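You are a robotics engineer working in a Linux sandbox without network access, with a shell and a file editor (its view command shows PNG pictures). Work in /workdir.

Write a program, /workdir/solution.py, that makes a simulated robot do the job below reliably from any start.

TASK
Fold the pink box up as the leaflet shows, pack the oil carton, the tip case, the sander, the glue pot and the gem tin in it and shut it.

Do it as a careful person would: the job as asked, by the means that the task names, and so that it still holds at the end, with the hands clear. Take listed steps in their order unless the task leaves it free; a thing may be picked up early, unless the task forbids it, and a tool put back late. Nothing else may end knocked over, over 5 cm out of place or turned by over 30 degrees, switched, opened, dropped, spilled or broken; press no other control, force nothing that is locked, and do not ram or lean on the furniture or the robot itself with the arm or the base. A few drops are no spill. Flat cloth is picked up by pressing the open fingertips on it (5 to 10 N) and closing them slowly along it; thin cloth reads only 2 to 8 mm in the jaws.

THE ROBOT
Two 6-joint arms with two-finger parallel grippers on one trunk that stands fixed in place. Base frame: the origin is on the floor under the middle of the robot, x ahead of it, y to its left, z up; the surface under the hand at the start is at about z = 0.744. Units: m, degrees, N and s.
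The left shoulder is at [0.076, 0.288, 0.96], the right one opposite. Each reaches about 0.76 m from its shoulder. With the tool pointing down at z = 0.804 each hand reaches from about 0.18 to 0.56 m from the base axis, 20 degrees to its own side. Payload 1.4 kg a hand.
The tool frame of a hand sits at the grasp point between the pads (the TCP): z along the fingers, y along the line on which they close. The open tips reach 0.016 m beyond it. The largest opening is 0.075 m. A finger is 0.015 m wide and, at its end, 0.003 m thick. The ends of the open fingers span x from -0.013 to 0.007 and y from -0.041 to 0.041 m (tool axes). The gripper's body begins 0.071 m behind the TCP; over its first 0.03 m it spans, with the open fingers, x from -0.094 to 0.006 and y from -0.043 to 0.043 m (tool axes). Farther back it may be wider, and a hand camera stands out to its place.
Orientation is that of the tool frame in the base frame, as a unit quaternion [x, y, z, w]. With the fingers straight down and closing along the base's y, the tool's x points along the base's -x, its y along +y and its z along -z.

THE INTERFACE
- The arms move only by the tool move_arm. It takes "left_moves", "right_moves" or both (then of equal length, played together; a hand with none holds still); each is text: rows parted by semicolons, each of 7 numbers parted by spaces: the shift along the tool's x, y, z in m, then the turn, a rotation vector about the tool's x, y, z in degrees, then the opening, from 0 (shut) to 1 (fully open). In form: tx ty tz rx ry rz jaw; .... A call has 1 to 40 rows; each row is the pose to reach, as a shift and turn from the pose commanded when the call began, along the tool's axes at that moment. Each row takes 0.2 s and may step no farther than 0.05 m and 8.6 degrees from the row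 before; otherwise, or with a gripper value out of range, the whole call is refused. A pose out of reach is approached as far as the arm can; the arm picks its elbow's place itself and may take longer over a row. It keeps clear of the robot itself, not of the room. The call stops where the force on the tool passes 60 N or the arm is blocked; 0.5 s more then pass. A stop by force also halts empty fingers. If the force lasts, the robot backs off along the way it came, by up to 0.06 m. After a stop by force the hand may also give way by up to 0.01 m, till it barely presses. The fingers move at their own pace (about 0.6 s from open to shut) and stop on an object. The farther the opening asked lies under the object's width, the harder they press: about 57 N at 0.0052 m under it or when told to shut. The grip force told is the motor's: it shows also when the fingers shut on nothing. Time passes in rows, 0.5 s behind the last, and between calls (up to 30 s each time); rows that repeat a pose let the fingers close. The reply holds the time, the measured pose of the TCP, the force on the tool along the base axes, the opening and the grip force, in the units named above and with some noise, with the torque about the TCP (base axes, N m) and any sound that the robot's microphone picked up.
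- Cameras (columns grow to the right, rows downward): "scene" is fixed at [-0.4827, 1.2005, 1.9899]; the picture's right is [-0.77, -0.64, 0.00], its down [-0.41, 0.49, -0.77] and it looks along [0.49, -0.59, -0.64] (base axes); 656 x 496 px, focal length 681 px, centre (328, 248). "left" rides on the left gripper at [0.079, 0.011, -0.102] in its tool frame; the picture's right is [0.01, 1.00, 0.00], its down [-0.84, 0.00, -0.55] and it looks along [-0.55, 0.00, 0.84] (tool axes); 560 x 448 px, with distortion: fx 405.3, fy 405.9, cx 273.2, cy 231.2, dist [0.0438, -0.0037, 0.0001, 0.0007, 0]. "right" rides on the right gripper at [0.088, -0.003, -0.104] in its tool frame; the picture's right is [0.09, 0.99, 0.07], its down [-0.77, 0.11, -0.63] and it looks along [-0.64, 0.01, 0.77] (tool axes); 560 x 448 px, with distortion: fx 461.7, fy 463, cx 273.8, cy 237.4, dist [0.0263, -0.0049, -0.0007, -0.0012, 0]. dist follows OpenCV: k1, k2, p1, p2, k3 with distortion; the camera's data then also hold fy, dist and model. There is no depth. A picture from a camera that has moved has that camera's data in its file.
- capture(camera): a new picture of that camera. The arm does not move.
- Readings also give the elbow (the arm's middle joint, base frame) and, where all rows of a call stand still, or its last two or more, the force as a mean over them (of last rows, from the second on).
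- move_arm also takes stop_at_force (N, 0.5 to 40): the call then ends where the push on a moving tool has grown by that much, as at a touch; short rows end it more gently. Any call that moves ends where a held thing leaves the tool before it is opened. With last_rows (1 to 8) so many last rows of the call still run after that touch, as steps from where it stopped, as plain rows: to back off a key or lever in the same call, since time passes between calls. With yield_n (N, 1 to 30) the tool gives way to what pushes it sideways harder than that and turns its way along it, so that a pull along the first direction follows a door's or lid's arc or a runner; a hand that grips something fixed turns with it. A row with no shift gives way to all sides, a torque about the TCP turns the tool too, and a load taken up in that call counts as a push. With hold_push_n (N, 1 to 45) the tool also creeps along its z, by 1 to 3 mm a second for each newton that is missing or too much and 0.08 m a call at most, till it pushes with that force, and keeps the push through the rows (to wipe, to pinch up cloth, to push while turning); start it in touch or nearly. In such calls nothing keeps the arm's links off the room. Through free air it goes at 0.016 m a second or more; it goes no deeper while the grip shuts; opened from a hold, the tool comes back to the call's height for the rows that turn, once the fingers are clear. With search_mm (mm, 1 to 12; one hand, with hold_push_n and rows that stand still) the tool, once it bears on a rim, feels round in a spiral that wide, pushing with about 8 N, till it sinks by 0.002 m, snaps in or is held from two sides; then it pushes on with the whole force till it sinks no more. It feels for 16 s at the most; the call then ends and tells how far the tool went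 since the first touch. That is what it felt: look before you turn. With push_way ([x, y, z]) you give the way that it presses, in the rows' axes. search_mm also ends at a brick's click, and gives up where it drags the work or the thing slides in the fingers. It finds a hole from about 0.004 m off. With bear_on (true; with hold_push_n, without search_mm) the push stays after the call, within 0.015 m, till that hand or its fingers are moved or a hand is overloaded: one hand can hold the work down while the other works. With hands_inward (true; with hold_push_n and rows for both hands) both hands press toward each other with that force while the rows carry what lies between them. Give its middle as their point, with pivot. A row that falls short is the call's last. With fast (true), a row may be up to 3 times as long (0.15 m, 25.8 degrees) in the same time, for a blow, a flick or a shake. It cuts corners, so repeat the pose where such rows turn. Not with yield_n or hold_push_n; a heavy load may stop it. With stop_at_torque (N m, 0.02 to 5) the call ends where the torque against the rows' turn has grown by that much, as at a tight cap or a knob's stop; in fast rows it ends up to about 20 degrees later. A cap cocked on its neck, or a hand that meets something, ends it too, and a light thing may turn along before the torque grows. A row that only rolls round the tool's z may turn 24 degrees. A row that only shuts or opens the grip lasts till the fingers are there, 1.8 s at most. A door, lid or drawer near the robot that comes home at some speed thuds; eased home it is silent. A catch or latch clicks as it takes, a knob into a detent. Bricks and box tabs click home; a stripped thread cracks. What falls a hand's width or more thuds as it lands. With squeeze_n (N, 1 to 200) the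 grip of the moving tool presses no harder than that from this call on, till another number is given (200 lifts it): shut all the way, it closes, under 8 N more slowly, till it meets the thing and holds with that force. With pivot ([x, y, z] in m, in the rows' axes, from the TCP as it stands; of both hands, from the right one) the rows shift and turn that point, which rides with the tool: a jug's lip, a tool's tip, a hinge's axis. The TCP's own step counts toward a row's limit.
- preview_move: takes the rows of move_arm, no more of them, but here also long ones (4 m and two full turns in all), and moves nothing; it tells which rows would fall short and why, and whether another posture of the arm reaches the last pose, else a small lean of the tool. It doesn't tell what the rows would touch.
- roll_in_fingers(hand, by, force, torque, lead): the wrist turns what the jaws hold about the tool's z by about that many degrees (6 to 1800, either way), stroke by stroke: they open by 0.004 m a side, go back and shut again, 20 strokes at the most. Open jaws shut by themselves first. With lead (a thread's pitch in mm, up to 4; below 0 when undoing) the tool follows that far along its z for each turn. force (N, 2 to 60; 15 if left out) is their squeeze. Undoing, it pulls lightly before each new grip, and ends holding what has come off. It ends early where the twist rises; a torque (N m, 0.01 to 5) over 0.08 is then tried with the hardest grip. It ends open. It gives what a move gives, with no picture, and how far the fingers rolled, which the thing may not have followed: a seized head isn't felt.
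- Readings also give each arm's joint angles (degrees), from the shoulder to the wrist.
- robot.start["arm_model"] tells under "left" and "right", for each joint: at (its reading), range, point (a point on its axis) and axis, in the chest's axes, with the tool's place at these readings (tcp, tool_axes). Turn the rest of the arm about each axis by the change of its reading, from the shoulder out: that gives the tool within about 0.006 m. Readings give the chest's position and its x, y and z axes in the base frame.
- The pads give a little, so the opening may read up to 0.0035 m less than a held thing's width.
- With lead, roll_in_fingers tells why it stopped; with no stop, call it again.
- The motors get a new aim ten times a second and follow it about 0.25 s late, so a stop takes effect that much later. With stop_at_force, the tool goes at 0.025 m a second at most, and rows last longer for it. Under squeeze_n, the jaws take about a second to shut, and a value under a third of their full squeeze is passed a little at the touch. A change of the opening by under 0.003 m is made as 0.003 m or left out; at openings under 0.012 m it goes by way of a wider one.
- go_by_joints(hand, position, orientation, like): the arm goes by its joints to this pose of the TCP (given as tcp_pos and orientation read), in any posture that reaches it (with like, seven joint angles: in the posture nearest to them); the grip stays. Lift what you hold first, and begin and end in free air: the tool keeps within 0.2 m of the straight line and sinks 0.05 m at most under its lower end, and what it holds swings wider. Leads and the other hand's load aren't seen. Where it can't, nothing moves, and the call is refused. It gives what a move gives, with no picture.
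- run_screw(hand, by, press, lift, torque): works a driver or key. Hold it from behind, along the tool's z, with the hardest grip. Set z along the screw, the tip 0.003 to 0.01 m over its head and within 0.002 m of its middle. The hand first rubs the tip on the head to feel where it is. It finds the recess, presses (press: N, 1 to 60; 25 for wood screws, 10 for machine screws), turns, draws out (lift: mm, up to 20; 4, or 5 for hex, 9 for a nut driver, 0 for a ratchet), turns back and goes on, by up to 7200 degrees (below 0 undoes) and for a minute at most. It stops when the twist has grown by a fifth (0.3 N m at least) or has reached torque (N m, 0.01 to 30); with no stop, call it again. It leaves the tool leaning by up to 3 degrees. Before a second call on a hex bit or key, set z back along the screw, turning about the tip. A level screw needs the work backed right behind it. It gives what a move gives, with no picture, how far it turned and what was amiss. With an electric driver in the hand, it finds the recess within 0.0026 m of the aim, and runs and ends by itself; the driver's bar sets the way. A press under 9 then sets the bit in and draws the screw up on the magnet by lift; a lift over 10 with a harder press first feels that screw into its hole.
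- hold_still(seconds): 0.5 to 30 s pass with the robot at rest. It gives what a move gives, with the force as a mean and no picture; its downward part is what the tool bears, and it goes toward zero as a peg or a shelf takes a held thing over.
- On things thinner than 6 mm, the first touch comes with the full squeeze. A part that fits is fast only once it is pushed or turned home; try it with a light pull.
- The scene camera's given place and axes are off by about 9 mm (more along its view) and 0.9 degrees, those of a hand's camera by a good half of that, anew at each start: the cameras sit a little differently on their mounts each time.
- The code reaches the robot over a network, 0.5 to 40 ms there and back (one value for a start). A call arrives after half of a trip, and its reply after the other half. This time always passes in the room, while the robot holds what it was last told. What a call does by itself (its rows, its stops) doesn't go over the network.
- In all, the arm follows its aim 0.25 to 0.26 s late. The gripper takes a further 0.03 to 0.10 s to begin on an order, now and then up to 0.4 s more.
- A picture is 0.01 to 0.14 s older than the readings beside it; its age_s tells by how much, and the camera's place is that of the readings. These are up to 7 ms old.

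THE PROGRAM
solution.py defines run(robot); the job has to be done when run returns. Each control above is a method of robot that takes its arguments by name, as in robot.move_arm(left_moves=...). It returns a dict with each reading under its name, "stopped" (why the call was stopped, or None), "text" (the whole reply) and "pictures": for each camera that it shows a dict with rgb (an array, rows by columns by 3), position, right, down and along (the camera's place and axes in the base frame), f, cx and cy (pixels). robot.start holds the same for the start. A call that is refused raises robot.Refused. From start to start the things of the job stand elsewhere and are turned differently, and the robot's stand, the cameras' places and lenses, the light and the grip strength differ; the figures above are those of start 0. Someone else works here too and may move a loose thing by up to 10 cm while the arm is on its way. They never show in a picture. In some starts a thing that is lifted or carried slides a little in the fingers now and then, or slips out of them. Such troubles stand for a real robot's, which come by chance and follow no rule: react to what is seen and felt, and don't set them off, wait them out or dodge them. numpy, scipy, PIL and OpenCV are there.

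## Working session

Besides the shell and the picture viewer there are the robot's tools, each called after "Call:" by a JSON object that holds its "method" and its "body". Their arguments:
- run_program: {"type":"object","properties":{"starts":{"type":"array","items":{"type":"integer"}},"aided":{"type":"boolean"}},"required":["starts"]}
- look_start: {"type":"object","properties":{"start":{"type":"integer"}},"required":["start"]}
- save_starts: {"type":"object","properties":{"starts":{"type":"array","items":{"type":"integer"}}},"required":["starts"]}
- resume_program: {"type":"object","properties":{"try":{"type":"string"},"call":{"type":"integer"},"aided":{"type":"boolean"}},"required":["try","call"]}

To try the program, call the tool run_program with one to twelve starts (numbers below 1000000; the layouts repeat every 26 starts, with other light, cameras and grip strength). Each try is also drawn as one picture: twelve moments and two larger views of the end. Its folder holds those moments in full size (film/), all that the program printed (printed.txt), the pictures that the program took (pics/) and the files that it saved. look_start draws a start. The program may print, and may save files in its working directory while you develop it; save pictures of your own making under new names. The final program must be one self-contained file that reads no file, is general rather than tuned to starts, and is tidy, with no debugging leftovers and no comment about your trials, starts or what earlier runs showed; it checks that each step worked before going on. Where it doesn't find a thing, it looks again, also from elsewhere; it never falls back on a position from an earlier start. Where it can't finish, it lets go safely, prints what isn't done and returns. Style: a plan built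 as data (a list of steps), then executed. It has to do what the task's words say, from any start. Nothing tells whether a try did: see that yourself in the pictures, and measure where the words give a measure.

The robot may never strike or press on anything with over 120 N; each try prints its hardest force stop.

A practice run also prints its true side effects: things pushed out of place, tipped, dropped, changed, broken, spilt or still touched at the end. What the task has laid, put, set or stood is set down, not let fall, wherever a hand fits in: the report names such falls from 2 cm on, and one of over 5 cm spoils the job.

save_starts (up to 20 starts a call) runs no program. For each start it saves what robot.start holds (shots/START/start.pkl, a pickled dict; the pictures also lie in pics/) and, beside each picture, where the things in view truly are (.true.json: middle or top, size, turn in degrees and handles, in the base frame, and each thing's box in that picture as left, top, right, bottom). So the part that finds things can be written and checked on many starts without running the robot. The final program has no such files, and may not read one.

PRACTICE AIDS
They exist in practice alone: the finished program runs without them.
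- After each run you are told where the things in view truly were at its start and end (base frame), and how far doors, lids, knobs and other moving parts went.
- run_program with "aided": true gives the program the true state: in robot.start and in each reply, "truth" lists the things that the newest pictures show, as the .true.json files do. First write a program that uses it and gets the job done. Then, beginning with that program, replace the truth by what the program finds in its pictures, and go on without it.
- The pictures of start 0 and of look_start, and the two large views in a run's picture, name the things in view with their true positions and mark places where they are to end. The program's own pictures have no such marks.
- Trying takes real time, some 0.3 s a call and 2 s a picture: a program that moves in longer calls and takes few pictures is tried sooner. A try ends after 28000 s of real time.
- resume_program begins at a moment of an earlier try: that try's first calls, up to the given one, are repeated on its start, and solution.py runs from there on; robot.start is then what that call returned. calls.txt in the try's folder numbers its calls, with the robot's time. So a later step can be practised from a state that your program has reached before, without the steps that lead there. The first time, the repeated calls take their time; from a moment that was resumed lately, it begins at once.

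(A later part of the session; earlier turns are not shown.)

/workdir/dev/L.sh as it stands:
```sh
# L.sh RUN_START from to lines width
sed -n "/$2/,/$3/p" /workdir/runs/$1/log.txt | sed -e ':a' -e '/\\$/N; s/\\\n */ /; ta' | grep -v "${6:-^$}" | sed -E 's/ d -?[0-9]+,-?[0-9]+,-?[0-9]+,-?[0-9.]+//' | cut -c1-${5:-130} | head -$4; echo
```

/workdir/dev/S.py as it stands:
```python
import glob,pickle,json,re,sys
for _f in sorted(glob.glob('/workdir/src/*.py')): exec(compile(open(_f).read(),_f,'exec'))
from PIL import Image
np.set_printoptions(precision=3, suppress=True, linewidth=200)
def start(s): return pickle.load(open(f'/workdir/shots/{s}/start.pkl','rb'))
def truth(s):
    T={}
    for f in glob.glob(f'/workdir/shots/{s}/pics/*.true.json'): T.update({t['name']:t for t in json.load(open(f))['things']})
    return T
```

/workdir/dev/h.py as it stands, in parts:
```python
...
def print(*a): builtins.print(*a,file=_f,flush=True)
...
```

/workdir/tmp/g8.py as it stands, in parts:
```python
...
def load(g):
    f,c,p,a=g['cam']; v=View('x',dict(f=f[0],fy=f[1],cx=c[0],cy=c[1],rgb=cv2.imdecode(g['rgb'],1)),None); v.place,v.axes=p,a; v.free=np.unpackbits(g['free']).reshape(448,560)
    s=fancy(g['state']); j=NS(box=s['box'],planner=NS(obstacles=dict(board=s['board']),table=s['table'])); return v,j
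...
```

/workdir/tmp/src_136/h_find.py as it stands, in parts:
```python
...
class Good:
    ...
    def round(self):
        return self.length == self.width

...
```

Call:
{"method": "run_program", "body": {"starts": [68,44], "aided": true}}

```text
start 68: the program ran to its end; ended at 501 s after 206 calls; force stops 0; side effects: kit oil broken; kit oil is still touched; picture: runs/140_start68/film.png
truly, at the start (base frame, m): pink box middle [0.443, 0.248, 0.735], turned -100.0 degrees; oil carton middle [0.475, 0.006, 0.753], turned 3.0 degrees; pink box inside top [0.445, 0.248, 0.737], turned -100.0 degrees; tip case middle [0.451, -0.056, 0.75], turned 158.0 degrees; sander middle [0.409, -0.113, 0.752], turned -175.0 degrees; glue pot middle [0.366, -0.218, 0.751], turned -100.0 degrees; gem tin middle [0.434, -0.16, 0.752], turned 41.0 degrees; pink box front wall middle [0.344, 0.265, 0.735], turned to -0.0 degrees (shut 90.0, open 0.0); pink box wall top middle [0.317, 0.27, 0.735], turned to -0.0 degrees (shut 90.0, open 0.0); pink box right front ear middle [0.321, 0.147, 0.735], turned to -0.0 degrees (shut 90.0, open 0.0); pink box inner wall middle [0.29, 0.275, 0.735], turned to -0.0 degrees (shut 90.0, open 0.0); pink box right side middle [0.422, 0.129, 0.735], turned to 0.0 degrees (shut 90.0, open 0.0); kit goods board middle [0.435, -0.109, 0.738], turned -17.0 degrees; pink box left front ear middle [0.363, 0.384, 0.735], turned to -0.0 degrees (shut 90.0, open 0.0); pink box left side middle [0.464, 0.367, 0.735], turned to 0.0 degrees (shut 90.0, open 0.0); pink box back wall middle [0.542, 0.23, 0.735], turned to -0.0 degrees (shut 90.0, open 0.0)
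truly, at the end (base frame, m): pink box middle [0.443, 0.248, 0.735], turned -100.0 degrees; oil carton middle [0.476, 0.007, 0.753], turned 3.0 degrees; pink box inside top [0.445, 0.248, 0.737], turned -100.0 degrees; tip case middle [0.451, -0.054, 0.75], turned 158.0 degrees; kit goods board middle [0.435, -0.105, 0.738], turned -17.0 degrees; pink box right back ear middle [0.521, 0.112, 0.735], turned to 0.0 degrees (shut 90.0, open 0.0); pink box right side middle [0.422, 0.129, 0.735], turned to 0.0 degrees (shut 90.0, open 0.0); pink box left front ear middle [0.363, 0.384, 0.735], turned to -0.0 degrees (shut 90.0, open 0.0); pink box right lid wing middle [0.62, 0.105, 0.735], turned to 0.0 degrees (shut 90.0, open 0.0); pink box front wall middle [0.344, 0.265, 0.735], turned to -0.0 degrees (shut 90.0, open 0.0); pink box wall top middle [0.317, 0.27, 0.735], turned to -0.0 degrees (shut 90.0, open 0.0); pink box inner wall middle [0.29, 0.275, 0.735], turned to -0.0 degrees (shut 90.0, open 0.0); pink box right front ear middle [0.321, 0.147, 0.735], turned to -0.0 degrees (shut 90.0, open 0.0); pink box left side middle [0.464, 0.367, 0.735], turned to 0.0 degrees (shut 90.0, open 0.0); pink box back wall middle [0.542, 0.23, 0.735], turned to -0.0 degrees (shut 90.0, open 0.0); pink box lid middle [0.636, 0.214, 0.735], turned to -0.0 degrees (shut 90.0, open 0.0)
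truly, parts that move: pink box front wall turns from 90 (shut) to 0 (open) degrees: -0 at the start, -0 to -0 on the way, -0 at the end; pink box wall top turns from 90 (shut) to 0 (open) degrees: -0 at the start, -0 to -0 on the way, -0 at the end; pink box right front ear turns from 90 (shut) to 0 (open) degrees: -0 at the start, -0 to -0 on the way, -0 at the end; pink box inner wall turns from 90 (shut) to 0 (open) degrees: -0 at the start, -0 to -0 on the way, -0 at the end; pink box right side turns from 90 (shut) to 0 (open) degrees: 0 at the start, 0 to 0 on the way, 0 at the end; pink box left front ear turns from 90 (shut) to 0 (open) degrees: -0 at the start, -0 to -0 on the way, -0 at the end; pink box left side turns from 90 (shut) to 0 (open) degrees: 0 at the start, 0 to 0 on the way, 0 at the end; pink box back wall turns from 90 (shut) to 0 (open) degrees: -0 at the start, -0 to -0 on the way, -0 at the end

start 44: the program ran to its end; ended at 510 s after 206 calls; force stops 0; side effects: the hand isn't clear of kit oil; picture: runs/140_start44/film.png
truly, at the start (base frame, m): pink box middle [0.424, 0.254, 0.744], turned -100.0 degrees; oil carton middle [0.626, -0.046, 0.761], turned 86.0 degrees; pink box inside top [0.426, 0.253, 0.746], turned -100.0 degrees; tip case middle [0.578, -0.074, 0.76], turned -89.0 degrees; sander middle [0.507, -0.103, 0.761], turned -74.0 degrees; glue pot middle [0.402, -0.1, 0.761], turned -8.0 degrees; gem tin middle [0.463, -0.101, 0.761], turned -28.0 degrees; pink box right front ear middle [0.303, 0.152, 0.744], turned to -0.0 degrees (shut 90.0, open 0.0); pink box right side middle [0.404, 0.135, 0.744], turned to 0.0 degrees (shut 90.0, open 0.0); pink box front wall middle [0.325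, 0.271, 0.744], turned to -0.0 degrees (shut 90.0, open 0.0); pink box wall top middle [0.298, 0.275, 0.744], turned to -0.0 degrees (shut 90.0, open 0.0); pink box inner wall middle [0.271, 0.28, 0.744], turned to -0.0 degrees (shut 90.0, open 0.0); kit goods board middle [0.515, -0.09, 0.748], turned -81.0 degrees; pink box right back ear middle [0.502, 0.118, 0.744], turned to 0.0 degrees (shut 90.0, open 0.0); pink box back wall middle [0.523, 0.237, 0.744], turned to -0.0 degrees (shut 90.0, open 0.0); pink box left front ear middle [0.344, 0.39, 0.744], turned to -0.0 degrees (shut 90.0, open 0.0)
truly, at the end (base frame, m): pink box middle [0.424, 0.254, 0.744], turned -100.0 degrees; oil carton middle [0.662, -0.035, 0.758], turned 99.0 degrees; pink box inside top [0.426, 0.253, 0.746], turned -100.0 degrees; tip case middle [0.578, -0.074, 0.76], turned -89.0 degrees; sander middle [0.507, -0.102, 0.761], turned -74.0 degrees; gem tin middle [0.463, -0.101, 0.761], turned -28.0 degrees; kit goods board middle [0.515, -0.09, 0.748], turned -81.0 degrees; pink box right lid wing middle [0.602, 0.111, 0.744], turned to 0.0 degrees (shut 90.0, open 0.0); pink box right back ear middle [0.502, 0.118, 0.744], turned to 0.0 degrees (shut 90.0, open 0.0); pink box front wall middle [0.325, 0.271, 0.744], turned to -0.0 degrees (shut 90.0, open 0.0); pink box wall top middle [0.298, 0.275, 0.744], turned to -0.0 degrees (shut 90.0, open 0.0); pink box left front ear middle [0.344, 0.39, 0.744], turned to -0.0 degrees (shut 90.0, open 0.0); pink t-shirt middle [0.794, -0.192, 0.786], its own corners (two of the hem, then the upper outer ends) [[0.7, -0.203, 0.746], [0.803, -0.173, 0.744], [0.717, -0.323, 0.755], [0.723, -0.134, 0.744]], the middle of its top edge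 [0.905, -0.22, 0.747], 12% lying open; pink box inner wall middle [0.271, 0.28, 0.744], turned to -0.0 degrees (shut 90.0, open 0.0); pink box left side middle [0.445, 0.373, 0.744], turned to 0.0 degrees (shut 90.0, open 0.0); pink box lid flap middle [0.707, 0.205, 0.744], turned to 0.0 degrees (shut 90.0, open 0.0)
truly, parts that move: pink box right front ear turns from 90 (shut) to 0 (open) degrees: -0 at the start, -0 to -0 on the way, -0 at the end; pink box right side turns from 90 (shut) to 0 (open) degrees: 0 at the start, 0 to 0 on the way, 0 at the end; pink box front wall turns from 90 (shut) to 0 (open) degrees: -0 at the start, -0 to -0 on the way, -0 at the end; pink box wall top turns from 90 (shut) to 0 (open) degrees: -0 at the start, -0 to -0 on the way, -0 at the end; pink box inner wall turns from 90 (shut) to 0 (open) degrees: -0 at the start, -0 to -0 on the way, -0 at the end; pink box right back ear turns from 90 (shut) to 0 (open) degrees: 0 at the start, 0 to 0 on the way, 0 at the end; pink box back wall turns from 90 (shut) to 0 (open) degrees: -0 at the start, -0 to -0 on the way, -0 at the end; pink box left front ear turns from 90 (shut) to 0 (open) degrees: -0 at the start, -0 to -0 on the way, -0 at the end
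```

```bash
cd /workdir && for d in $(ls -d runs/* | tail -2); do echo $d; sed -n '/^width/,$p' $d/log.txt | cut -c1-150; done
```

```text
runs/140_start44
width 0.029831337 [0.07, 0.03, 0.018] right
    settle 1,2,3 e -1,-1,-2 \
3 30.1/5.9 30.4/3.3 >30.4/3.3 30.4/4.2 29.4/7.2 >29.4/6.7 20.3/0.4 21.7/1.2 >0.0/0.2
4 23.1/0.0 22.7/0.0 >0.0/10.5 19.9/0.0 19.9/0.0 >0.0/31.7 22.0/0.0 23.1/0.3 >0.0/2.6
5 21.0/0.0 23.1/0.1 >0.0/34.0 23.1/0.1 23.1/0.1 >0.0/33.5 21.0/0.0 23.1/0.1 >0.0/11.2
6 23.1/0.1 22.0/0.2 >0.0/0.2 22.0/0.1 21.0/0.0 >0.0/11.0 23.1/0.1 21.0/0.1 >0.0/11.6
7 22.0/0.1 22.0/0.0 >0.0/27.3 19.9/0.1 22.0/0.1 >0.0/0.1 21.0/0.1 22.7/0.0 >0.0/14.0
9 22.0/0.0 22.0/0.1 >0.0/33.8 22.0/0.1 21.0/0.1 >0.0/0.0 21.0/0.1 23.1/0.0 >0.0/33.7
12 22.0/0.1 22.7/0.1 >0.0/20.1 23.1/0.1 23.1/0.1 >0.0/34.1 21.0/0.0 21.3/0.0 >0.0/3.8
16 22.0/0.0 23.1/0.1 >0.0/11.3 23.1/0.0 23.1/0.0 >0.0/10.3 21.0/0.0 21.0/0.1 >0.0/0.1
200 22.0/0.0 23.1/0.1 >0.0/45.3 23.1/0.0 23.1/0.1 >0.0/45.2 21.0/0.1 21.0/0.1 >0.0/45.7
== then #206
runs/140_start68
width 0.030888338 [0.07, 0.03, 0.019] right
    settle 0,0,0 e 1,-0,-0 \
  !! 74 heard: crack stopped in row 24 (right hand): the held thing left the tool; the commanded pose is now the measured one
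3 29.6/3.3 22.6/0.0 >19.2/3.8 21.2/0.1 21.2/0.0 >19.2/6.3 22.0/0.1 23.2/0.0 >19.6/2.6
4 24.0/0.1 24.0/0.0 >15.8/4.7 23.8/0.0 22.8/0.0 >15.8/6.8 21.4/0.1 23.4/0.0 >15.6/7.5
5 23.6/0.1 22.8/0.0 >15.6/6.7 21.6/0.1 23.2/0.1 >15.6/8.1 23.6/0.2 22.6/0.1 >15.6/6.7
6 23.0/0.1 24.0/0.1 >15.6/9.4 23.6/0.1 23.6/0.0 >15.8/6.5 23.8/0.0 23.8/0.2 >15.6/9.3
7 23.4/0.1 23.4/0.1 >15.8/6.7 24.0/0.0 22.0/0.0 >16.0/4.0 23.8/0.2 23.8/0.1 >15.6/9.5
9 23.6/0.0 23.2/0.0 >15.6/9.0 24.6/0.0 23.6/0.1 >15.8/6.8 22.8/0.0 21.8/0.0 >15.8/5.9
12 22.4/0.0 23.6/0.1 >15.4/13.6 24.4/0.0 23.4/0.0 >15.6/12.0 24.4/0.1 22.4/0.1 >15.6/11.5
16 23.2/0.0 24.0/0.1 >15.4/14.0 23.6/0.0 24.6/0.0 >15.4/13.3 24.4/0.0 22.4/0.1 >15.6/11.4
200 23.2/0.1 24.0/0.1 >13.4/55.1 24.4/0.0 24.4/0.0 >13.4/54.5 22.4/0.1 22.2/0.2 >13.4/54.7
== then #206
```

```bash
cd /workdir && ls runs/140_start68/film runs/140_start68/pics | tr '\n' ' ' | cut -c1-900; sed -n '66,78p' runs/140_start68/calls.txt
```

```text
runs/140_start68/film: 00_0s.png 01_12s.png 02_22s.png 03_45s.png 04_73s.png 05_106s.png 06_141s.png 07_182s.png 08_233s.png 09_335s.png 10_426s.png 11_501s.png  runs/140_start68/pics: 000_left.json 000_left.png 000_right.json 000_right.png 000_scene.json 000_scene.png 001_scene.json 001_scene.png 005_left.json 005_left.png 006_right.json 006_right.png 007_scene.json 007_scene.png 011_left.json 011_left.png 012_right.json 012_right.png 013_scene.json 013_scene.png 017_left.json 017_left.png 018_right.json 018_right.png 019_scene.json 019_scene.png 023_left.json 023_left.png 024_right.json 024_right.png 025_scene.json 025_scene.png 029_left.json 029_left.png 030_right.json 030_right.png 031_scene.json 031_scene.png 036_left.json 036_left.png 037_right.json 037_right.png 038_scene.json 038_scene.png 042_left.json 042_left.png 043_right.json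 043_right.png 044_scene.json 044_scene.png 048_le
66 44.6 s move_arm
67 44.6 s capture
68 46.1 s move_arm
69 47.3 s move_arm
70 48.4 s move_arm
71 50.2 s move_arm
72 55.6 s move_arm
73 57.4 s move_arm
74 63.4 s move_arm
75 64.2 s move_arm
76 65.9 s move_arm
77 67.9 s move_arm
78 73.2 s move_arm
```

View /workdir/runs/140_start68/film.png

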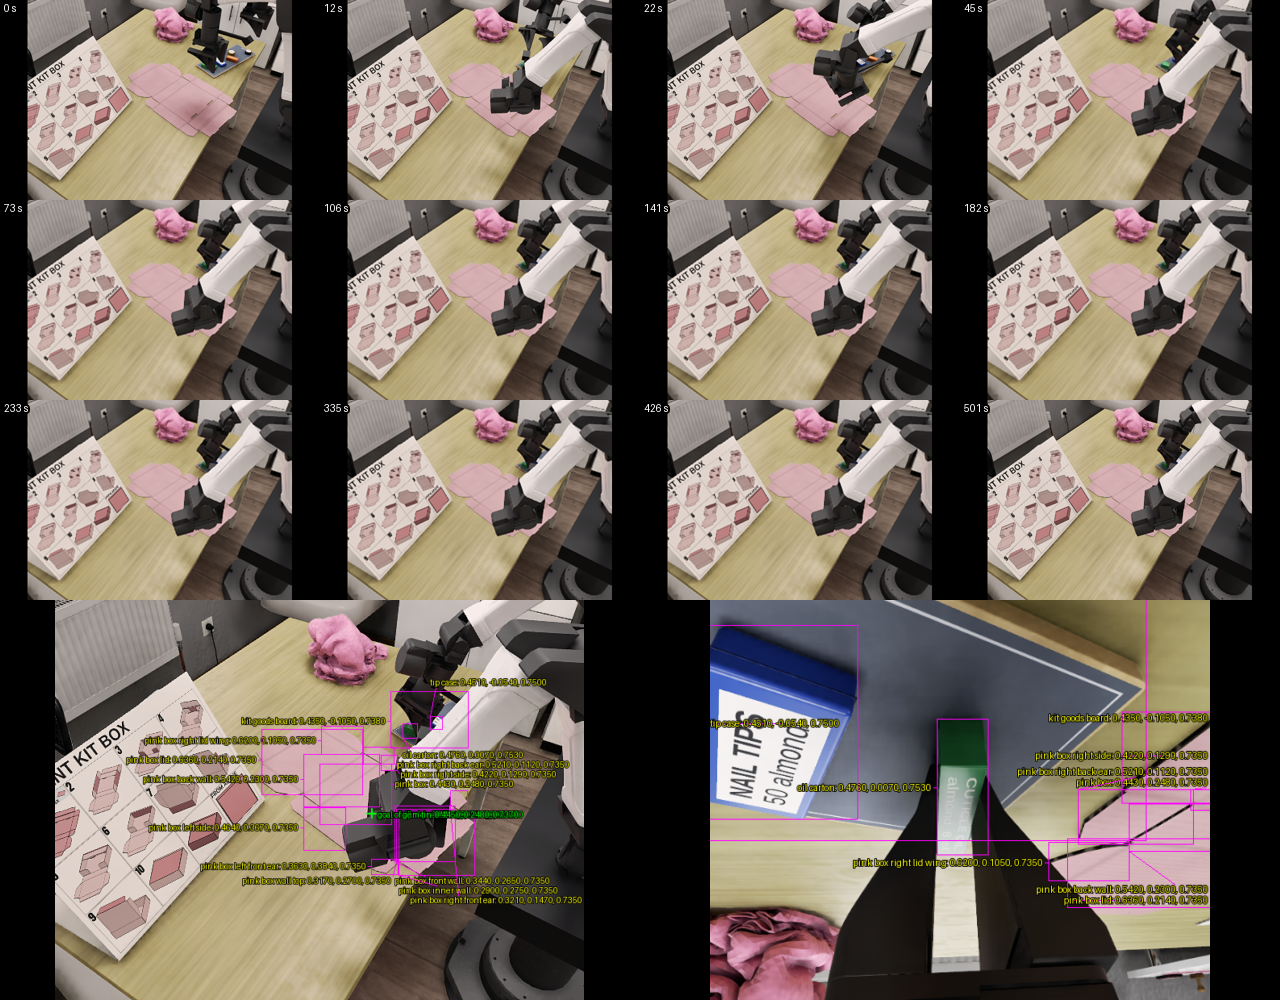

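```bash
cd /workdir && cat > tmp/p3.py <<'E'
import pickle,sys,numpy as np
np.set_printoptions(precision=1,suppress=True,linewidth=200)
P=pickle.load(open('/workdir/runs/%s/log.pkl'%sys.argv[1],'rb'))
for i in list(range(25,min(len(P['log']),300),25)):
    k=P['log'][i]['state']['eyes']['known']
    print(i,P['log'][i]['step'][:12],'table %.1f'%(k[48]*1000),'R',np.degrees(k[16:22]),k[22:25]*1000,np.degrees(k[25:28]),k[28:31]*1000)
E
python3 tmp/p3.py 136_start74; bash dev/L.sh 136_start74 '== blank' '== oil carton' 400 110 | grep -v "^  glance\|^  .stand" | sed -n '1,6p;/front wall/,$p' | cut -c1-100 | head -60
```

```text
25 left side an table 739.4 R [-0.2 -1.1  0.4 -0.1  1.8  0.5] [ 8.2  5.5 -6.1] [-0.2  0.2 -0.1] [1.  2.6 1.5]
50 left side an table 736.1 R [-0.3 -1.   0.5 -0.2  2.1  0.4] [ 7.3  5.3 -6.1] [-0.3  0.5 -0.1] [0.9 2.4 1.3]
75 right back e table 736.6 R [-0.3 -1.1  0.5 -0.3  2.1  0.4] [ 7.2  5.6 -6.2] [-0.2  0.5 -0.1] [0.3 2.2 0.8]
100 left back ea table 736.1 R [ 0.  -1.3  0.6 -0.5  2.3  0.9] [ 6.5  5.1 -5.2] [-0.4  0.5 -0.2] [1.1 0.1 0.6]
125 front wall table 736.0 R [-0.1 -1.4  0.7 -0.3  2.   0.6] [ 6.6  5.1 -4.4] [-0.4  0.3 -0.1] [ 1.2  0.7 -0.2]
150 back wall table 735.7 R [-0.2 -1.4  0.8 -0.4  2.   0.6] [ 6.5  4.9 -4.4] [-0.4  0.3 -0.2] [1.2 1.1 0.3]
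175 left wing table 735.9 R [-0.2 -1.4  1.1 -0.6  2.   0.5] [ 6.4  5.  -4.1] [-0.4  0.3 -0.2] [1.3 1.4 0.8]
200 flap table 736.3 R [-0.2 -1.4  1.  -0.6  2.   0.6] [ 6.3  4.9 -3.9] [-0.5  0.3 -0.2] [1.4 1.  1.1]
225 oil carton table 736.2 R [-0.2 -1.5  1.1 -0.6  1.9  0.5] [ 6.2  4.9 -3.8] [-0.5  0.2 -0.2] [1.4 1.3 1.1]
250 oil carton table 736.1 R [-0.2 -1.5  1.1 -0.6  1.9  0.5] [ 6.2  4.9 -3.7] [-0.5  0.2 -0.2] [1.4 1.3 1. ]
275 oil carton table 736.4 R [-0.2 -1.5  1.  -0.5  1.9  0.5] [ 6.2  4.9 -3.7] [-0.5  0.2 -0.2] [1.3 1.2 1. ]
== blank #0 t0 cpu0
  survey v16 0.85 (483,215,-0) 
  survey v22 0.88 (484,213,-0) 
  look v25 0.87 (484,212,-0) 
== left side and right side #49 t29 cpu9
 > catch_draft #51
== front wall #357 t449 cpu52
 > front_draft #357
  look v121 0.88 (507,209,10) LS=86/86 FW=36/38 IW=6/1
 > front_draft #383
  shift to 460,200 10
  look v124 0.89 (462,204,11) IW=10/1
    gap 8.3 -6,15,10
  look v133 0.90 (460,193,1) LS=87/87 RS=87/88 LFE=89/87 RFE=89/88 FW=51/53 WT=53/52 IW=64/65
 > front_draft #470
    gap 8.3 -3,14,5
  off right -3,14,5
    settle 0,0,0 e -1,1,-3  look v142 0.92 (458,185,-9) FW=87/90 WT=92/74 IW=94/105
 > front_draft #527
  !! 555 heard: click, click
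    gap 8.8 -3,6,-2
    settle 0,0,0 e -4,1,-5  look v148 0.95 (457,170,-18) RS=90/89 RBE=92/94 FW=90/90 IW=90/103
== back wall #592 t758 cpu80
 > raise_back #592
  shift to 380,220 40
  look v151 0.96 (379,223,40) 
  look v157 0.94 (378,218,38) BW=44/? LID=20/20
 > crease_lid #638
  look v163 0.92 (378,216,37) BW=50/? LID=42/43
== left wing #656 t861 cpu104
 > roll_tab #656
  shift to 460,200 30
  look v166 0.93 (458,201,30) LBE=95/?
  look v172 0.90 (458,202,30) LW=62/60
 > fold_wing #694
    gap 5.2 -2,-3,1
  look v178 0.88 (459,203,30) BW=50/? LID=42/43 LW=92/94
== right wing #712 t958 cpu112
 > roll_tab #712
  shift to 380,180 0
  look v181 0.89 (381,174,-0) LW=95/94
  look v187 0.89 (381,176,-0) RW=60/61
 > fold_wing #750
  shift to 380,200 -10
  look v190 0.90 (378,202,-10) 
  !! 780 the left forearm leant on something, up to 7 N
    gap 4.7 6,-6,-0
  !! 781 the left forearm leant on something, up to 6 N
  look v196 0.87 (380,203,-10) RW=96/95
== flap #788 t1078 cpu125
 > roll_tab #788
  look v202 0.88 (381,202,-10) LBE=93/? BW=25/? LID=39/40 RW=97/95 FL=61/63
== oil carton #806 t1119 cpu128
```

```bash
cd /workdir && sed -n 1,40p dev/V.py | cut -c1-220; python3 dev/V.py 136_start74 3 0.8 214 224 226 225 232 237
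```

```text
exec(open('/workdir/dev/S.py').read()); import time,os
_h=open('/workdir/dev/h.py').read(); exec(_h[_h.index('def S('):_h.index('class Spy')])
class Replay:
    def __init__(s,run):
        run=glob.glob('/workdir/runs/'+run)[0]; P=pickle.load(open(run+'/log.pkl','rb')); s.L,s.start,s.states=P['log'],P['start'],P['states']; s.job=Job(s); s.eyes=s.job.eyes
        s.files={c:sorted((f for f in glob.glob(run+'/pics/*_%s.png'%c) if '/000_' not in f),key=lambda f:int(os.path.basename(f).split('_')[0])) for c in Eyes.CAMERAS}
        for c in Eyes.CAMERAS:
            E=[e for e in s.L if e['h']==c]
            for e,f in zip(E[::-1],s.files[c][::-1]) if len(s.files[c])>=len(E) else zip(E,s.files[c]): e['file']=f
    def capture(s,camera): return {'pictures':{camera:{**s.e['pic'],'rgb':np.array(Image.open(s.e['file']).convert('RGB'))}}}
    def view(s,i,state=None): s.e=s.L[i]; setstate(s.job,state or s.e['state']); s.job.rig.reply=s.e['read']; return s.eyes.take(s.e['h'])
    def after(s,i): return s.states.get(s.L[i-1]['n']) or (s.L[i]['state'] if i<len(s.L) else s.states[max(s.states)])
    def true(s,i):
        T={}
        for e in s.L[:i]: T.update({tname(t['name']):t for t in e['truth'] or []})
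        return T
def overlay(v,box):
    im=v.rgb.copy(); im[v.free==0]=im[v.free==0]//2+np.array([0,40,0],np.uint8)
    for n,flat,nr in v.edges(box):
        at=v.pixels(box.place(n,flat)); m=v.nearest_edge(at,nr,3)
        for a,e in zip(at,m): cv2.circle(im,tuple(np.round(a).astype(int)),1,(0,0,255) if abs(e)<1.6 else (255,255,0),-1)
    return im
def mont(ims,cols,sc=1,out='/workdir/tmp/a.png',size=(560,448)):
    ims=[cv2.resize(i,(int(size[0]*sc),int(size[1]*sc)),interpolation=cv2.INTER_AREA) for i in ims]; ims+=[0*ims[0]]*(-len(ims)%cols)
    if os.path.exists(out): os.remove(out)
    Image.fromarray(np.vstack([np.hstack(ims[i:i+cols]) for i in range(0,len(ims),cols)])).save(out)
if sys.argv[0].endswith('V.py'):   # V.py RUN cols scale idx... (raw pictures; 'oN' = overlay of the three views before N)
    R=Replay(sys.argv[1]); ims=[]
    for a in sys.argv[4:]:
        if a[0]=='o':
            n=int(a[1:]); V=[R.view(i,R.after(n)) for i in range(n-3,n)]; ims+=[overlay(v,R.job.box) for v in V[:2]]
        else:
            for i in eval('range(%s)'%a.replace(':',',')) if ':' in a else [int(a)]:
                v=R.view(i); im=v.rgb.copy()
                if v.camera=='scene': x,y=v.pixels(R.job.box.origin+0.05*Z).astype(int); im=cv2.resize(im[y-80:y+80,x-100:x+100],(560,448),interpolation=cv2.INTER_CUBIC)
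                cv2.putText(im,'%d #%d'%(i,R.L[i]['n']),(5,25),0,.8,(255,0,0),2); ims.append(im)
    mont(ims,int(sys.argv[2]),float(sys.argv[3]))
```

View /workdir/tmp/a.png

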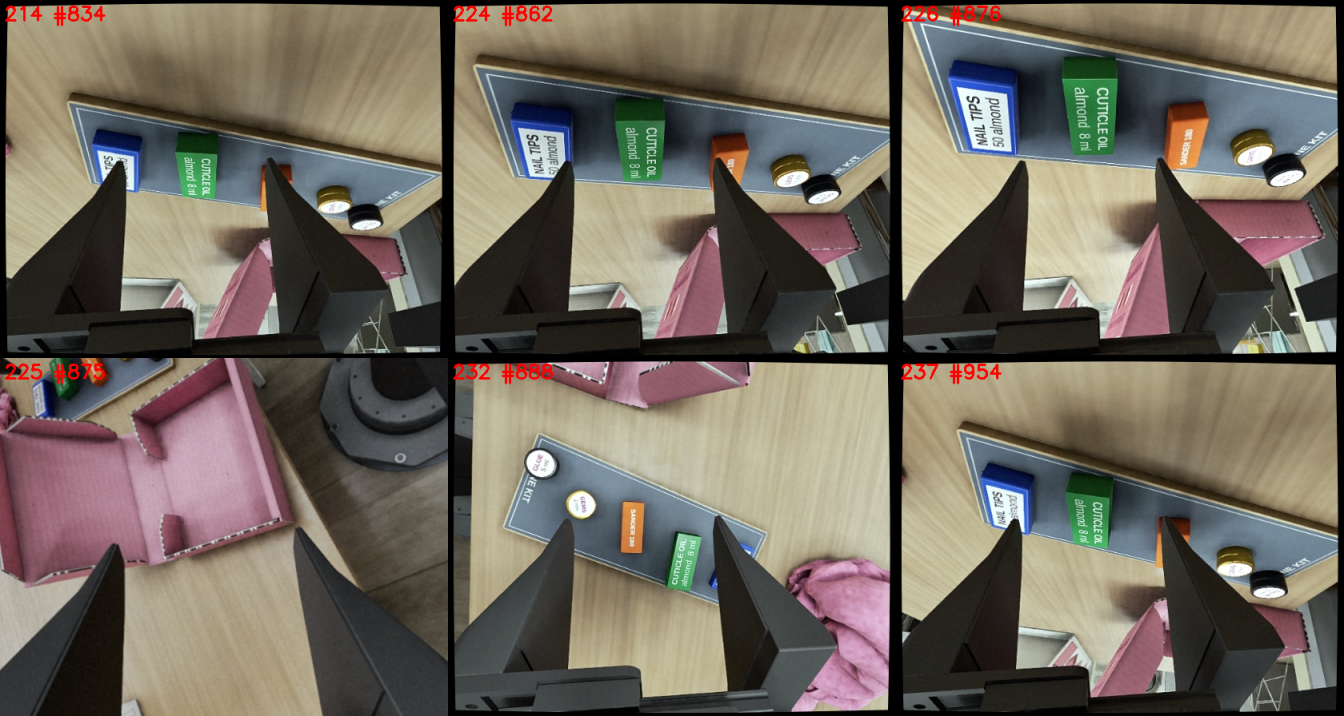

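```bash
cd /workdir && cat > tmp/p4.py <<'E'
import pickle,sys,numpy as np,glob
np.set_printoptions(precision=3,suppress=True,linewidth=200)
for f in sorted(glob.glob('/workdir/runs/13[56]_*')):
    P=pickle.load(open(f+'/log.pkl','rb')); last=None; o=[]
    for i,e in enumerate(P['log']):
        for t in e['truth'] or []:
            if 'board' in t['name']:
                c=np.r_[np.array(t['centre'][:2])*1000,t['yaw']*3]
                if last is None or abs(c-last).max()>7: o.append('v%d %s (%.0f,%.0f,%.0f)'%(i,e['step'][:11],*c[:2],t['yaw'])); last=c
    b=P['log'][-1]['state']['planner']['obstacles']['board'][2]
    print(f[-11:],'model',(b['shift'][:2]*1000).round(),round(np.degrees(np.arctan2(b['turn'][1,0],b['turn'][0,0]))),*o[:6])
P=pickle.load(open('/workdir/runs/136_start74/log.pkl','rb')); s=P['log'][224]['state']; print({k:v[2]['origin'] for k,v in s['j']['goods'].items()},s['planner']['table'])
E
python3 tmp/p4.py; grep -n "def find_board" -B22 -A26 src/h_find.py; sed -n 29,42p src/k_fold.py
```

```text
135_start26 model [ 386. -192.] 156 v0 blank (390,-184,-111)
135_start29 model [ 414. -148.] 48 v0 blank (412,-143,-40)
135_start31 model [ 434. -180.] 144 v0 blank (445,-178,-130)
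135_start37 model [446. -48.] 0 v0 blank (447,-52,-89)
135_start41 model [ 446. -296.] 138 v0 blank (444,-285,-131)
135_start48 model [518.  -8.] 0 v7 blank (516,-1,-88)
135_start54 model [454. -96.] 168 v0 blank (461,-94,76)
135_start56 model [ 350. -124.] 84 v0 blank (358,-118,176)
135_start64 model [ 482. -200.] 3 v0 blank (487,-193,-88)
135_start69 model [ 350. -276.] 117 v0 blank (361,-268,-152)
136_start52 model [ 390. -192.] 156 v1 blank (390,-184,-111)
136_start59 model [ 374. -204.] 105 v0 blank (370,-194,-163)
136_start61 model [ 482. -144.] 162 v0 blank (475,-141,-111)
136_start65 model [ 498. -124.] 150 v4 blank (498,-115,-122)
136_start68 model [ 434. -108.] 72 v0 blank (435,-109,-17)
136_start71 model [322. -92.] 99 v0 blank (336,-85,-172) v241 glue pot (341,-96,-172)
136_start72 model [ 426. -264.] 123 v1 blank (429,-256,-146)
136_start74 model [518.  -8.] 0 v7 blank (516,-1,-88) v136 front wall (510,-19,-95) v145 front wall (497,-44,-105)
136_start75 model [ 470. -112.] 90 v0 blank (469,-105,-1)
136_start76 model [ 526. -208.] 168 v0 blank (535,-205,81)
{'sander': array([ 0.482, -0.047,  0.736]), 'gem tin': array([0.371, 0.031, 0.736]), 'glue pot': array([0.382, 0.001, 0.736]), 'tip case': array([ 0.615, -0.085,  0.736])} 0.7361709418246986
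26-    return max(found)
27-
28-
29-def find_blank(views, near=None):
30-    """How well the views show the flat blank, anywhere or near a guess, and where."""
31-    turns, allowed = range(-180, 180, 4), IN_REACH & (np.hypot(XS[:, None], YS) < 0.65)
32-    if near:
33-        turns, allowed = near.turn + np.arange(-10, 11, 2), np.hypot(XS[:, None] - near.origin[0], YS - near.origin[1]) < 0.08
34-    votes = table_map(views, [view.card for view in views], TABLE)
35-    score, x, y, turn = match_outline(votes, [panel.outline for panel in PANELS.values()], turns, allowed)
36-    return score, Box(np.array([x, y, TABLE + CARD / 2]), turn)
37-
38-
39-def face_blank(views, blank):
40-    """The blank's two ends look alike. Returns it the right way round, and as each view shows it."""
41-    ends = np.vstack([panel.outline for panel in PANELS.values()])[:, 0]
42-    turned = Box(blank.place("floor", (ends.min() + ends.max()) * X), wrap(blank.turn + 180))
43-    _, shown, blank = max(((*zip(*(find_blank([view], guess) for view in views)), guess) for guess in (blank, turned)),
44-                          key=lambda entry: sum(entry[0]))
45-    return blank, shown
46-
47-
48:def find_board(views, table):
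49-    """The blue-grey board, as a block as high as the goods on it."""
50-    images = []
51-    for view in views:
52-        blue = view.logs[..., 2] - view.logs[..., 0]
53-        wood = np.nanpercentile(view.from_above(np.where(view.free, blue, np.nan), XS[90:200], YS[60:280], table), 30)
54-        images.append(np.clip((blue - wood - 0.3) / 0.15, -1, 1))
55-    votes, corners = table_map(views, images, table + BOARD) * IN_REACH, np.array([X + Y, Y - X, -X - Y, X - Y])
56-    (score, x, y, turn), size = max((match_outline(votes, [corners * size], range(0, 180, 3)), size)
57-                                    for size in ([length, 0.058, 0] for length in (0.138, 0.148, 0.158)))
58-    size = np.add(size, [0.003, 0.003, 0])
59-    return Block(rot(Z, turn), np.array([x, y, table]), -size, size + (BOARD + GOOD) * Z) if score > 0.5 else None
60-
61-
62-def find_edge(views, box):
63-    """The table's near edge, where its brightness ends: x ahead of the robot's middle, and slope."""
64-    images = []
65-    for view in views:
66-        red = view.logs[..., 0]
67-        wood = np.nanmedian(view.from_above(np.where(view.free, red, np.nan), XS[90:200], YS[60:280], box.origin[2]))
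68-        images.append(np.clip((red - wood + 0.45) / 0.1, -1, 1) * (view.render(box) == 0))
69-    beyond = np.cumsum(table_map(views, images, box.origin[2]), 0)
70-    ahead, slope = grid(np.arange(0.1, box.origin[0] - 0.07, CELL), np.arange(-0.2, 0.21, 0.02))
71-    columns = np.flatnonzero(abs(YS - 0.15) < 0.45)
72-    rows = np.searchsorted(XS, ahead[:, None] + slope[:, None] * YS[columns])
73-    best = (beyond[rows + 6, columns] - 2 * beyond[rows, columns] + beyond[rows - 6, columns]).sum(1).argmax()
74-    return ahead[best], slope[best]
    for view in views:
        eyes.seat(view, eyes.known[eyes.errors(view.camera)])
        eyes.tint(view)
    board, leaflet = find_board(views, planner.table), find_leaflet(views[::3][:3], planner.table)
    if not board or not leaflet:
        raise Failed("board or leaflet not in sight")
    planner.obstacles = {"board": board, **leaflet, **find_towel(views, job.box)}
    planner.edge = find_edge(views, job.box)
    return True


def catch_draft(name, box, hand):
    """Two strokes at a side's edge, one for when it lies flat and one for when it has risen a little."""
    def rows(tilt, push):
```

```bash
cd /workdir; sed -n '/^def front_draft/,/^def raise_back/p' src/k_fold.py; for d in runs/13[56]_*; do echo -n "${d:5} "; bash dev/L.sh ${d:5} '== front wall' '== back wall' 60 200 | grep -o "gap [0-9.]* [-0-9,]*\|look v[0-9]* [0-9.]* ([-0-9,]*)\|shift\|click" | sed -E 's/look v[0-9]+ [0-9.]+ //' | tr '\n' ' ' | cut -c1-260; echo; done
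```

```text
def front_draft(rows, box, hand):
    """One hand clamps a side while the other works across the front wall."""
    boxes = [box] * 3 + [box.folded(dict.fromkeys(LOCKED, 90))] * (len(rows) - 3)
    return boxes, [across(hand, box, "front wall", rows, FRONT + FRONT_EARS, range(-45, 46, 15), (-15, 0, 15), (-0.02, 0, 0.02)),
                   clamping(OTHER[hand], boxes, side_grip(OTHER[hand], (10, 0)), 15)]


def raise_front(job):
    """Tip the box by its side to get a fingertip under the front's edge, then sweep that up."""
    def edge(angle, push, depth, tilt):
        return Row(riding([angle], [102.5], 0)[0] + [2 + depth * np.tan(np.radians(tilt)), -depth], tilt, 70, (push, 0))

    rows = [Row((-118, 70), 18, 70), Row((-116, 3), 18, 70), Row((-100, 1), 18, 70, (1, 0)), Row((-95, 1), 18, 70, (3, 0)),
            edge(14, 4, 20, 18), edge(20, 4.5, 20, 18), edge(30, 4.5, 20, 18), edge(45, 3.5, 20, 18), edge(60, 3, 20, 15),
            edge(75, 2, 20, 15), edge(88, 2, 24, 15), edge(60, 0, 24, 15), edge(35, 0, 15, 15), Row((-100, 100), 15, 70)]
    with job.holding(partial(front_draft, rows), (0.47, 0.08, 0)) as (hand, way, hold):
        job.rig.move({OTHER[hand]: hold[3].shifted(0.05 * Z)}, 0.06)
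        job.rig.move({hand: way[:4]}, 0.06, 3)
        job.rig.move({OTHER[hand]: hold[3]}, 0.06)
        job.rig.move({hand: way[4:]}, 0.06, 3)
    job.box = job.box.folded({"front wall": 42})


def lock_front(job):
    """Roll the inner wall over the ears, pinch the double wall and press it home till its tabs click."""
    raised, bent = job.box.angles["front wall"], job.box.angles["wall top"] + job.box.angles["inner wall"]

    def inner(wall, bend, push, off=1.5):
        """The inner finger rides on the inner wall; as that comes level, the outer one drops behind the front wall."""
        wall, bend = max(wall, raised), max(bend, bent)
        place, normal = riding([wall, 0.8 * bend, 0.2 * bend], [48, 6.7, 31], off)
        tilt, gap, inward = (np.interp(bend, (26, 62, 76, 88, 96, 108, 122), values) for values in (
            (20, 20, 16, 15, 14, 14, 14), (0, 65, 65, 60, 46, 44, 42), (0, 0, 0, 0.7, 0.9, 2, 2)))
        return Row(place - [3 - 1.5 * inward, 0], tilt, gap, push * normal + [inward, 0], 1)

    def rising(wall, push, off=1.5):
        """An inner wall that is already bent would catch on the sides if it were pushed: then push the front wall."""
        place, normal = riding([max(wall, raised)], [38], off)
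        return inner(wall, wall / 10, push, off) if bent < 60 else Row(place, 20, 75 if wall < 80 else 46, push * normal)

    def pinch(tilt, gap, place):
        return Row(place, tilt, gap, finger=1)

    first, bends = rising(0, 0, off=22), [bend for bend in (26, 42, 58, 74, 88, 96, 108, 122) if bend > min(bent, 105) - 10]
    rolling = [replace(first, place=first.place + [-15, 55]), first, rising(0, 1), rising(65, 1.5), rising(77, 2),
               rising(87, 2.5), *(inner(91, bend, 2.5 + (bend - bent) / 30) for bend in bends)]
    rows = [*rolling, pinch(0, 0, (8, 27)), pinch(-10, 35, (27, 17)), pinch(-10, 0, (2, 19)), pinch(-1, 0, (3, 21)),
            pinch(0, 75, (30, 27)), pinch(0, 75, (30, 90))]
    rig, clicks = job.rig, job.rig.clicks
    with job.holding(partial(front_draft, rows), (0.47, 0.08, 0)) as (hand, way, _):
        rig.insist(hand, way[:-6])
        rig.move({hand: way[-6:-2]}, 0.06, 8)
    if 0.005 < rig.gap(hand) < 0.018 and np.linalg.norm(rig.where(hand) - way[-3].at) < 0.018:
        seat_front(job, hand, way[-4:-2], clicks)
    rig.move({hand: way[-2:]}, rows=3)
    return rig.clicks > clicks


def seat_front(job, hand, pinch, clicks):
    """One hand rocks the double wall in a light pinch while the other presses on its top, harder and harder."""
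    rig, other = job.rig, OTHER[hand]
    box = job.box.folded(dict.fromkeys(LOCKED, 90))
    *_, press = job.engage(job.choose([box] * 4, [staying(hand, pinch[-1], 4, LOCKED), seating(other, box)]))
    rig.squeeze = 12
    rig.settle(other, press[1:3])
    for share in (0.55, 0.8, 1, 1):
        rig.move({other: replace(rig.aim[other], force=share * press[-1].force)}, rows=3)
        rig.move({hand: pinch}, 0.06, 5)
    if rig.clicks > clicks:
        rig.move({hand: replace(pinch[-1], jaw=0.3)}, rows=20)
    rig.move({other: press[2::-1]})
    rig.squeeze = 200


def fold_front(job, name):
    def raised():
        return sum(job.box.angles[crease] for crease in FRONT) > 25

    if not raised():
        raise_front(job)
        job.look(*FRONT)
    if raised() and lock_front(job):
        job.achieved.add(name)
        job.box = job.box.folded(dict.fromkeys(LOCKED, 90))
    job.look(*FRONT * (name not in job.achieved))
    return name in job.achieved


def raise_back(job):
135_start26 (442,70,-1) (442,71,-1) (448,78,-1) gap 8.3 3,1,9 click click (450,79,0) 

135_start29 (512,160,-1) gap 8.4 -0,15,16 (510,154,-12) gap 8.4 0,13,8 (499,133,-27) (498,133,-26) shift (458,137,-0) gap 8.4 2,3,6 click click (460,139,0) 

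135_start31 (449,92,2) gap 8.3 1,4,7 click click (450,93,2) 

135_start37 (476,176,1) gap 8.1 2,6,9 click click (478,177,2) 

135_start41 (440,52,-2) (440,52,-2) (442,58,-1) gap 8.4 3,4,8 click click (442,60,-1) 

135_start48 (510,214,9) shift (461,202,10) gap 8.4 -4,16,16 (456,193,-0) gap 8.0 2,5,8 click click (458,193,-0) 

135_start54 (467,128,1) gap 8.2 3,3,12 click click (469,130,2) 

135_start56 shift (479,142,-9) (480,133,-10) gap 8.2 4,5,8 click click (483,137,-9) 

135_start64 (441,67,-5) gap 8.3 4,-3,7 click click (442,66,-5) 

135_start69 (436,49,-0) gap 8.1 3,5,10 click click (435,52,1) 

136_start52 (443,86,-0) gap 8.4 0,2,7 click click (442,86,1) 

136_start59 (445,71,-1) gap 8.3 0,-0,-1 click click (447,72,-1) 

136_start61 (450,106,1) gap 8.4 3,5,10 click click (450,108,2) 

136_start65 (449,124,-0) gap 8.4 2,3,9 click click (449,125,1) 

136_start68 (512,194,-10) shift (521,162,-19) gap 8.4 6,7,13 click click (525,163,-19) 

136_start71 shift (423,181,-29) (425,166,-31) gap 8.3 5,-2,7 click click (428,163,-31) 

136_start72 (441,32,-1) gap 8.2 4,-6,7 click click (441,26,-3) 

136_start74 (507,209,10) shift (462,204,11) gap 8.3 -6,15,10 (460,193,1) gap 8.3 -3,14,5 (458,185,-9) click click gap 8.8 -3,6,-2 (457,170,-18) 

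136_start75 (446,184,1) gap 8.3 3,7,13 click click (447,187,1) 

136_start76 (442,46,-1) gap 16.3 7,4,10 (439,47,-0) gap 8.2 3,3,1 click click (438,46,-0) 
```

```bash
cd /workdir && sed -n '/^def across/,/^def /p' src/i_strokes.py; bash dev/L.sh 136_start75 '== lid' '== end' 16 200 | tail -9; sed -n '936,950p' runs/136_start75/calls.txt | tr '\n' ';'; cat dev/dry.py | cut -c1-200 | head -40
```

```text
def across(hand, box, name, rows, touches, leans, yaws=(0,), places=(0,)):
    """The hand works square to one of the floor's creases, with the jaws opening across it."""
    along, lean, yaw, flip = grid(places, leans, yaws, (90, -90))
    frame, aims = rot(Z, box.turn + heading(-PANELS[name].way)), []
    for row in rows:
        axes = frame @ rot(Z, yaw) @ rot(Y, -row.tilt) @ rot(X, lean) @ rot(Z, flip) @ DOWN
        at = box.place("floor", PANELS[name].crease) + np.outer(along, frame[:, 1]) + frame[:, ::2] @ row.place / 1000
        inner = axes[..., 1] * np.sign(axes[..., 1] @ frame[:, 0])[:, None]
        aims.append(Aim(at - inner * row.finger * row.gap / 2000, axes, row.gap / 1000 / OPENING, frame[:, ::2] @ row.push))
    return Stroke(hand, aims, (lean / max(leans) / 2) ** 2 + (yaw / 40) ** 2 + (along / 0.08) ** 2, (name, "floor", *touches))


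def picking(hand, good):
  look v256 0.85 (367,140,78) BW=4/8 RW=90/93 FL=33/58
 > tuck_draft #969
  .stand - -,-,-,-,-,-,-,-,-,-,-,-,-,-,-,-,-,-,-,-,-,-,-,- rej0 10s
lid: the hands find no room
  glance v259 0.84 (367,140,78) LID=16/13
  look v262 0.83 (367,140,78) BW=7/8
 > tuck_draft #984
  .stand - -,-,-,-,-,-,-,-,-,-,-,-,-,-,-,-,-,-,-,-,-,-,-,- rej0 9s

936 1221.6 s preview_move;937 1221.7 s preview_move;938 1222.0 s preview_move;939 1222.1 s preview_move;940 1226.2 s move_arm;941 1233.2 s move_arm;942 1263.7 s hold_still;943 1272.2 s move_arm;944 1276.6 s move_arm;945 1277.7 s move_arm;946 1279.0 s move_arm;947 1280.1 s move_arm;948 1281.2 s move_arm;949 1282.4 s move_arm;950 1283.5 s move_arm;"""kinematic dry run: python3 dev/dry.py START.. ; perfect robot and eyes"""
import os,sys; os.environ['OMP_NUM_THREADS']=os.environ['OPENBLAS_NUM_THREADS']='1'
exec(open('/workdir/dev/S.py').read()); import time
class Fake:
    class Refused(Exception): pass
    def __init__(s,n): s.start=start(n); s.r={k:v for k,v in s.start.items()}; s.r.update(stopped=None,text='click')
    def move_arm(s,**kw):
        s.r=dict(s.r)
        for h in HANDS:
            rows=kw[h+'_moves'].split(';'); v=np.array(rows[-1].split(),float); R=Rotation.from_quat(s.r[h+'_orientation'])
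            s.r[h+'_tcp_pos']=s.r[h+'_tcp_pos']+R.apply(v[:3]); s.r[h+'_orientation']=(R*Rotation.from_rotvec(np.radians(v[3:6]))).as_quat(); s.r[h+'_gripper_width']=max(v[6]*.075,.0034)
        s.r['t']+=.2*len(rows)+.5; return s.r
    def hold_still(s,seconds): s.r['t']+=seconds; return s.r
    def preview_move(s,**kw): return {'text':''}
    def capture(s,camera): return s.start
def S(a,k=1,d=0): return ','.join(('%.'+str(d)+'f')%(x*k) for x in np.ravel(a))
_h=open('/workdir/dev/h.py').read(); exec(_h[_h.index('def plain('):_h.index('class Spy')])
def world(n):
    j=Job(Fake(n)); j.T=truth(n); W=fancy(pickle.load(open('/workdir/dev/worlds.pkl','rb'))[n]); j.adopt(W['box'],1)
    j.planner.obstacles,j.planner.edge=W['obst'],W['edge']; j.achieved.add('blank'); return j
def look(j,*names):
    for k in names:
        if k.endswith('side') and j.box.angles[k]<20: j.box=j.box.folded({k:40})
Job.look=look; Job.glance=look
OUT=[]; _e=Job.engage; _s=Job.shift; _r=Planner.ranking; _st=Job.stand
def ranking(p,*a):
    p.n=getattr(p,'n',0)+1; p.c=9
    for r in _r(p,*a): p.c=r[0]; yield r
def engage(j,c): OUT.append('%s%.1f'%(list(c[2] or '-')[0][0],c[0])); return _e(j,c)
def shift(j,g): OUT.append('[%s,%.0f'%(S(g.origin[:2],100),g.turn)); _s(j,g); OUT[-1]+=']'
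Planner.ranking,Job.engage,Job.shift=ranking,engage,shift
def why(j,boxes,strokes):
    c,ways=next(j.planner.ranking(boxes,strokes)); B={}; P=j.planner; print('cost %.2f'%c)
    for s in strokes:
        h=s.hand; arm=j.rig.arm[h]; out=[]; B[h]=[]
        for a,box in zip(ways[h],boxes):
            q,room=arm.inverse(*a.pose); bl=arm.balls(q,a.jaw); B[h].append(bl); cl=P.clearance(bl,box,s.touches); J=np.minimum(q-arm.limits[:,0],arm.limits[:,1]-q)
            out.append((room,J.argmin()+1 if abs(J.min()-room)<1e-6 else 0,cl.min()*1000,cl.argmin(),1000*min((k.distance(bl)-Arm.RADII).min() for k in P.BODY)))
        o=np.array(out); i,k,m=o[:,0].argmin(),o[:,2].argmin(),o[:,4].argmin()
        print('   ',h,'z',S(ways[h][1].axes[:,2],1,1),'x',S(ways[h][1].axes[:,0],1,1),'room %.0f J%d @%d'%(o[i,0],o[i,1],i),'clear %.0f ball%d @%d'%(o[k,2],o[k,3],k),'body %.0f @%d'%(o[m,4],m))
```

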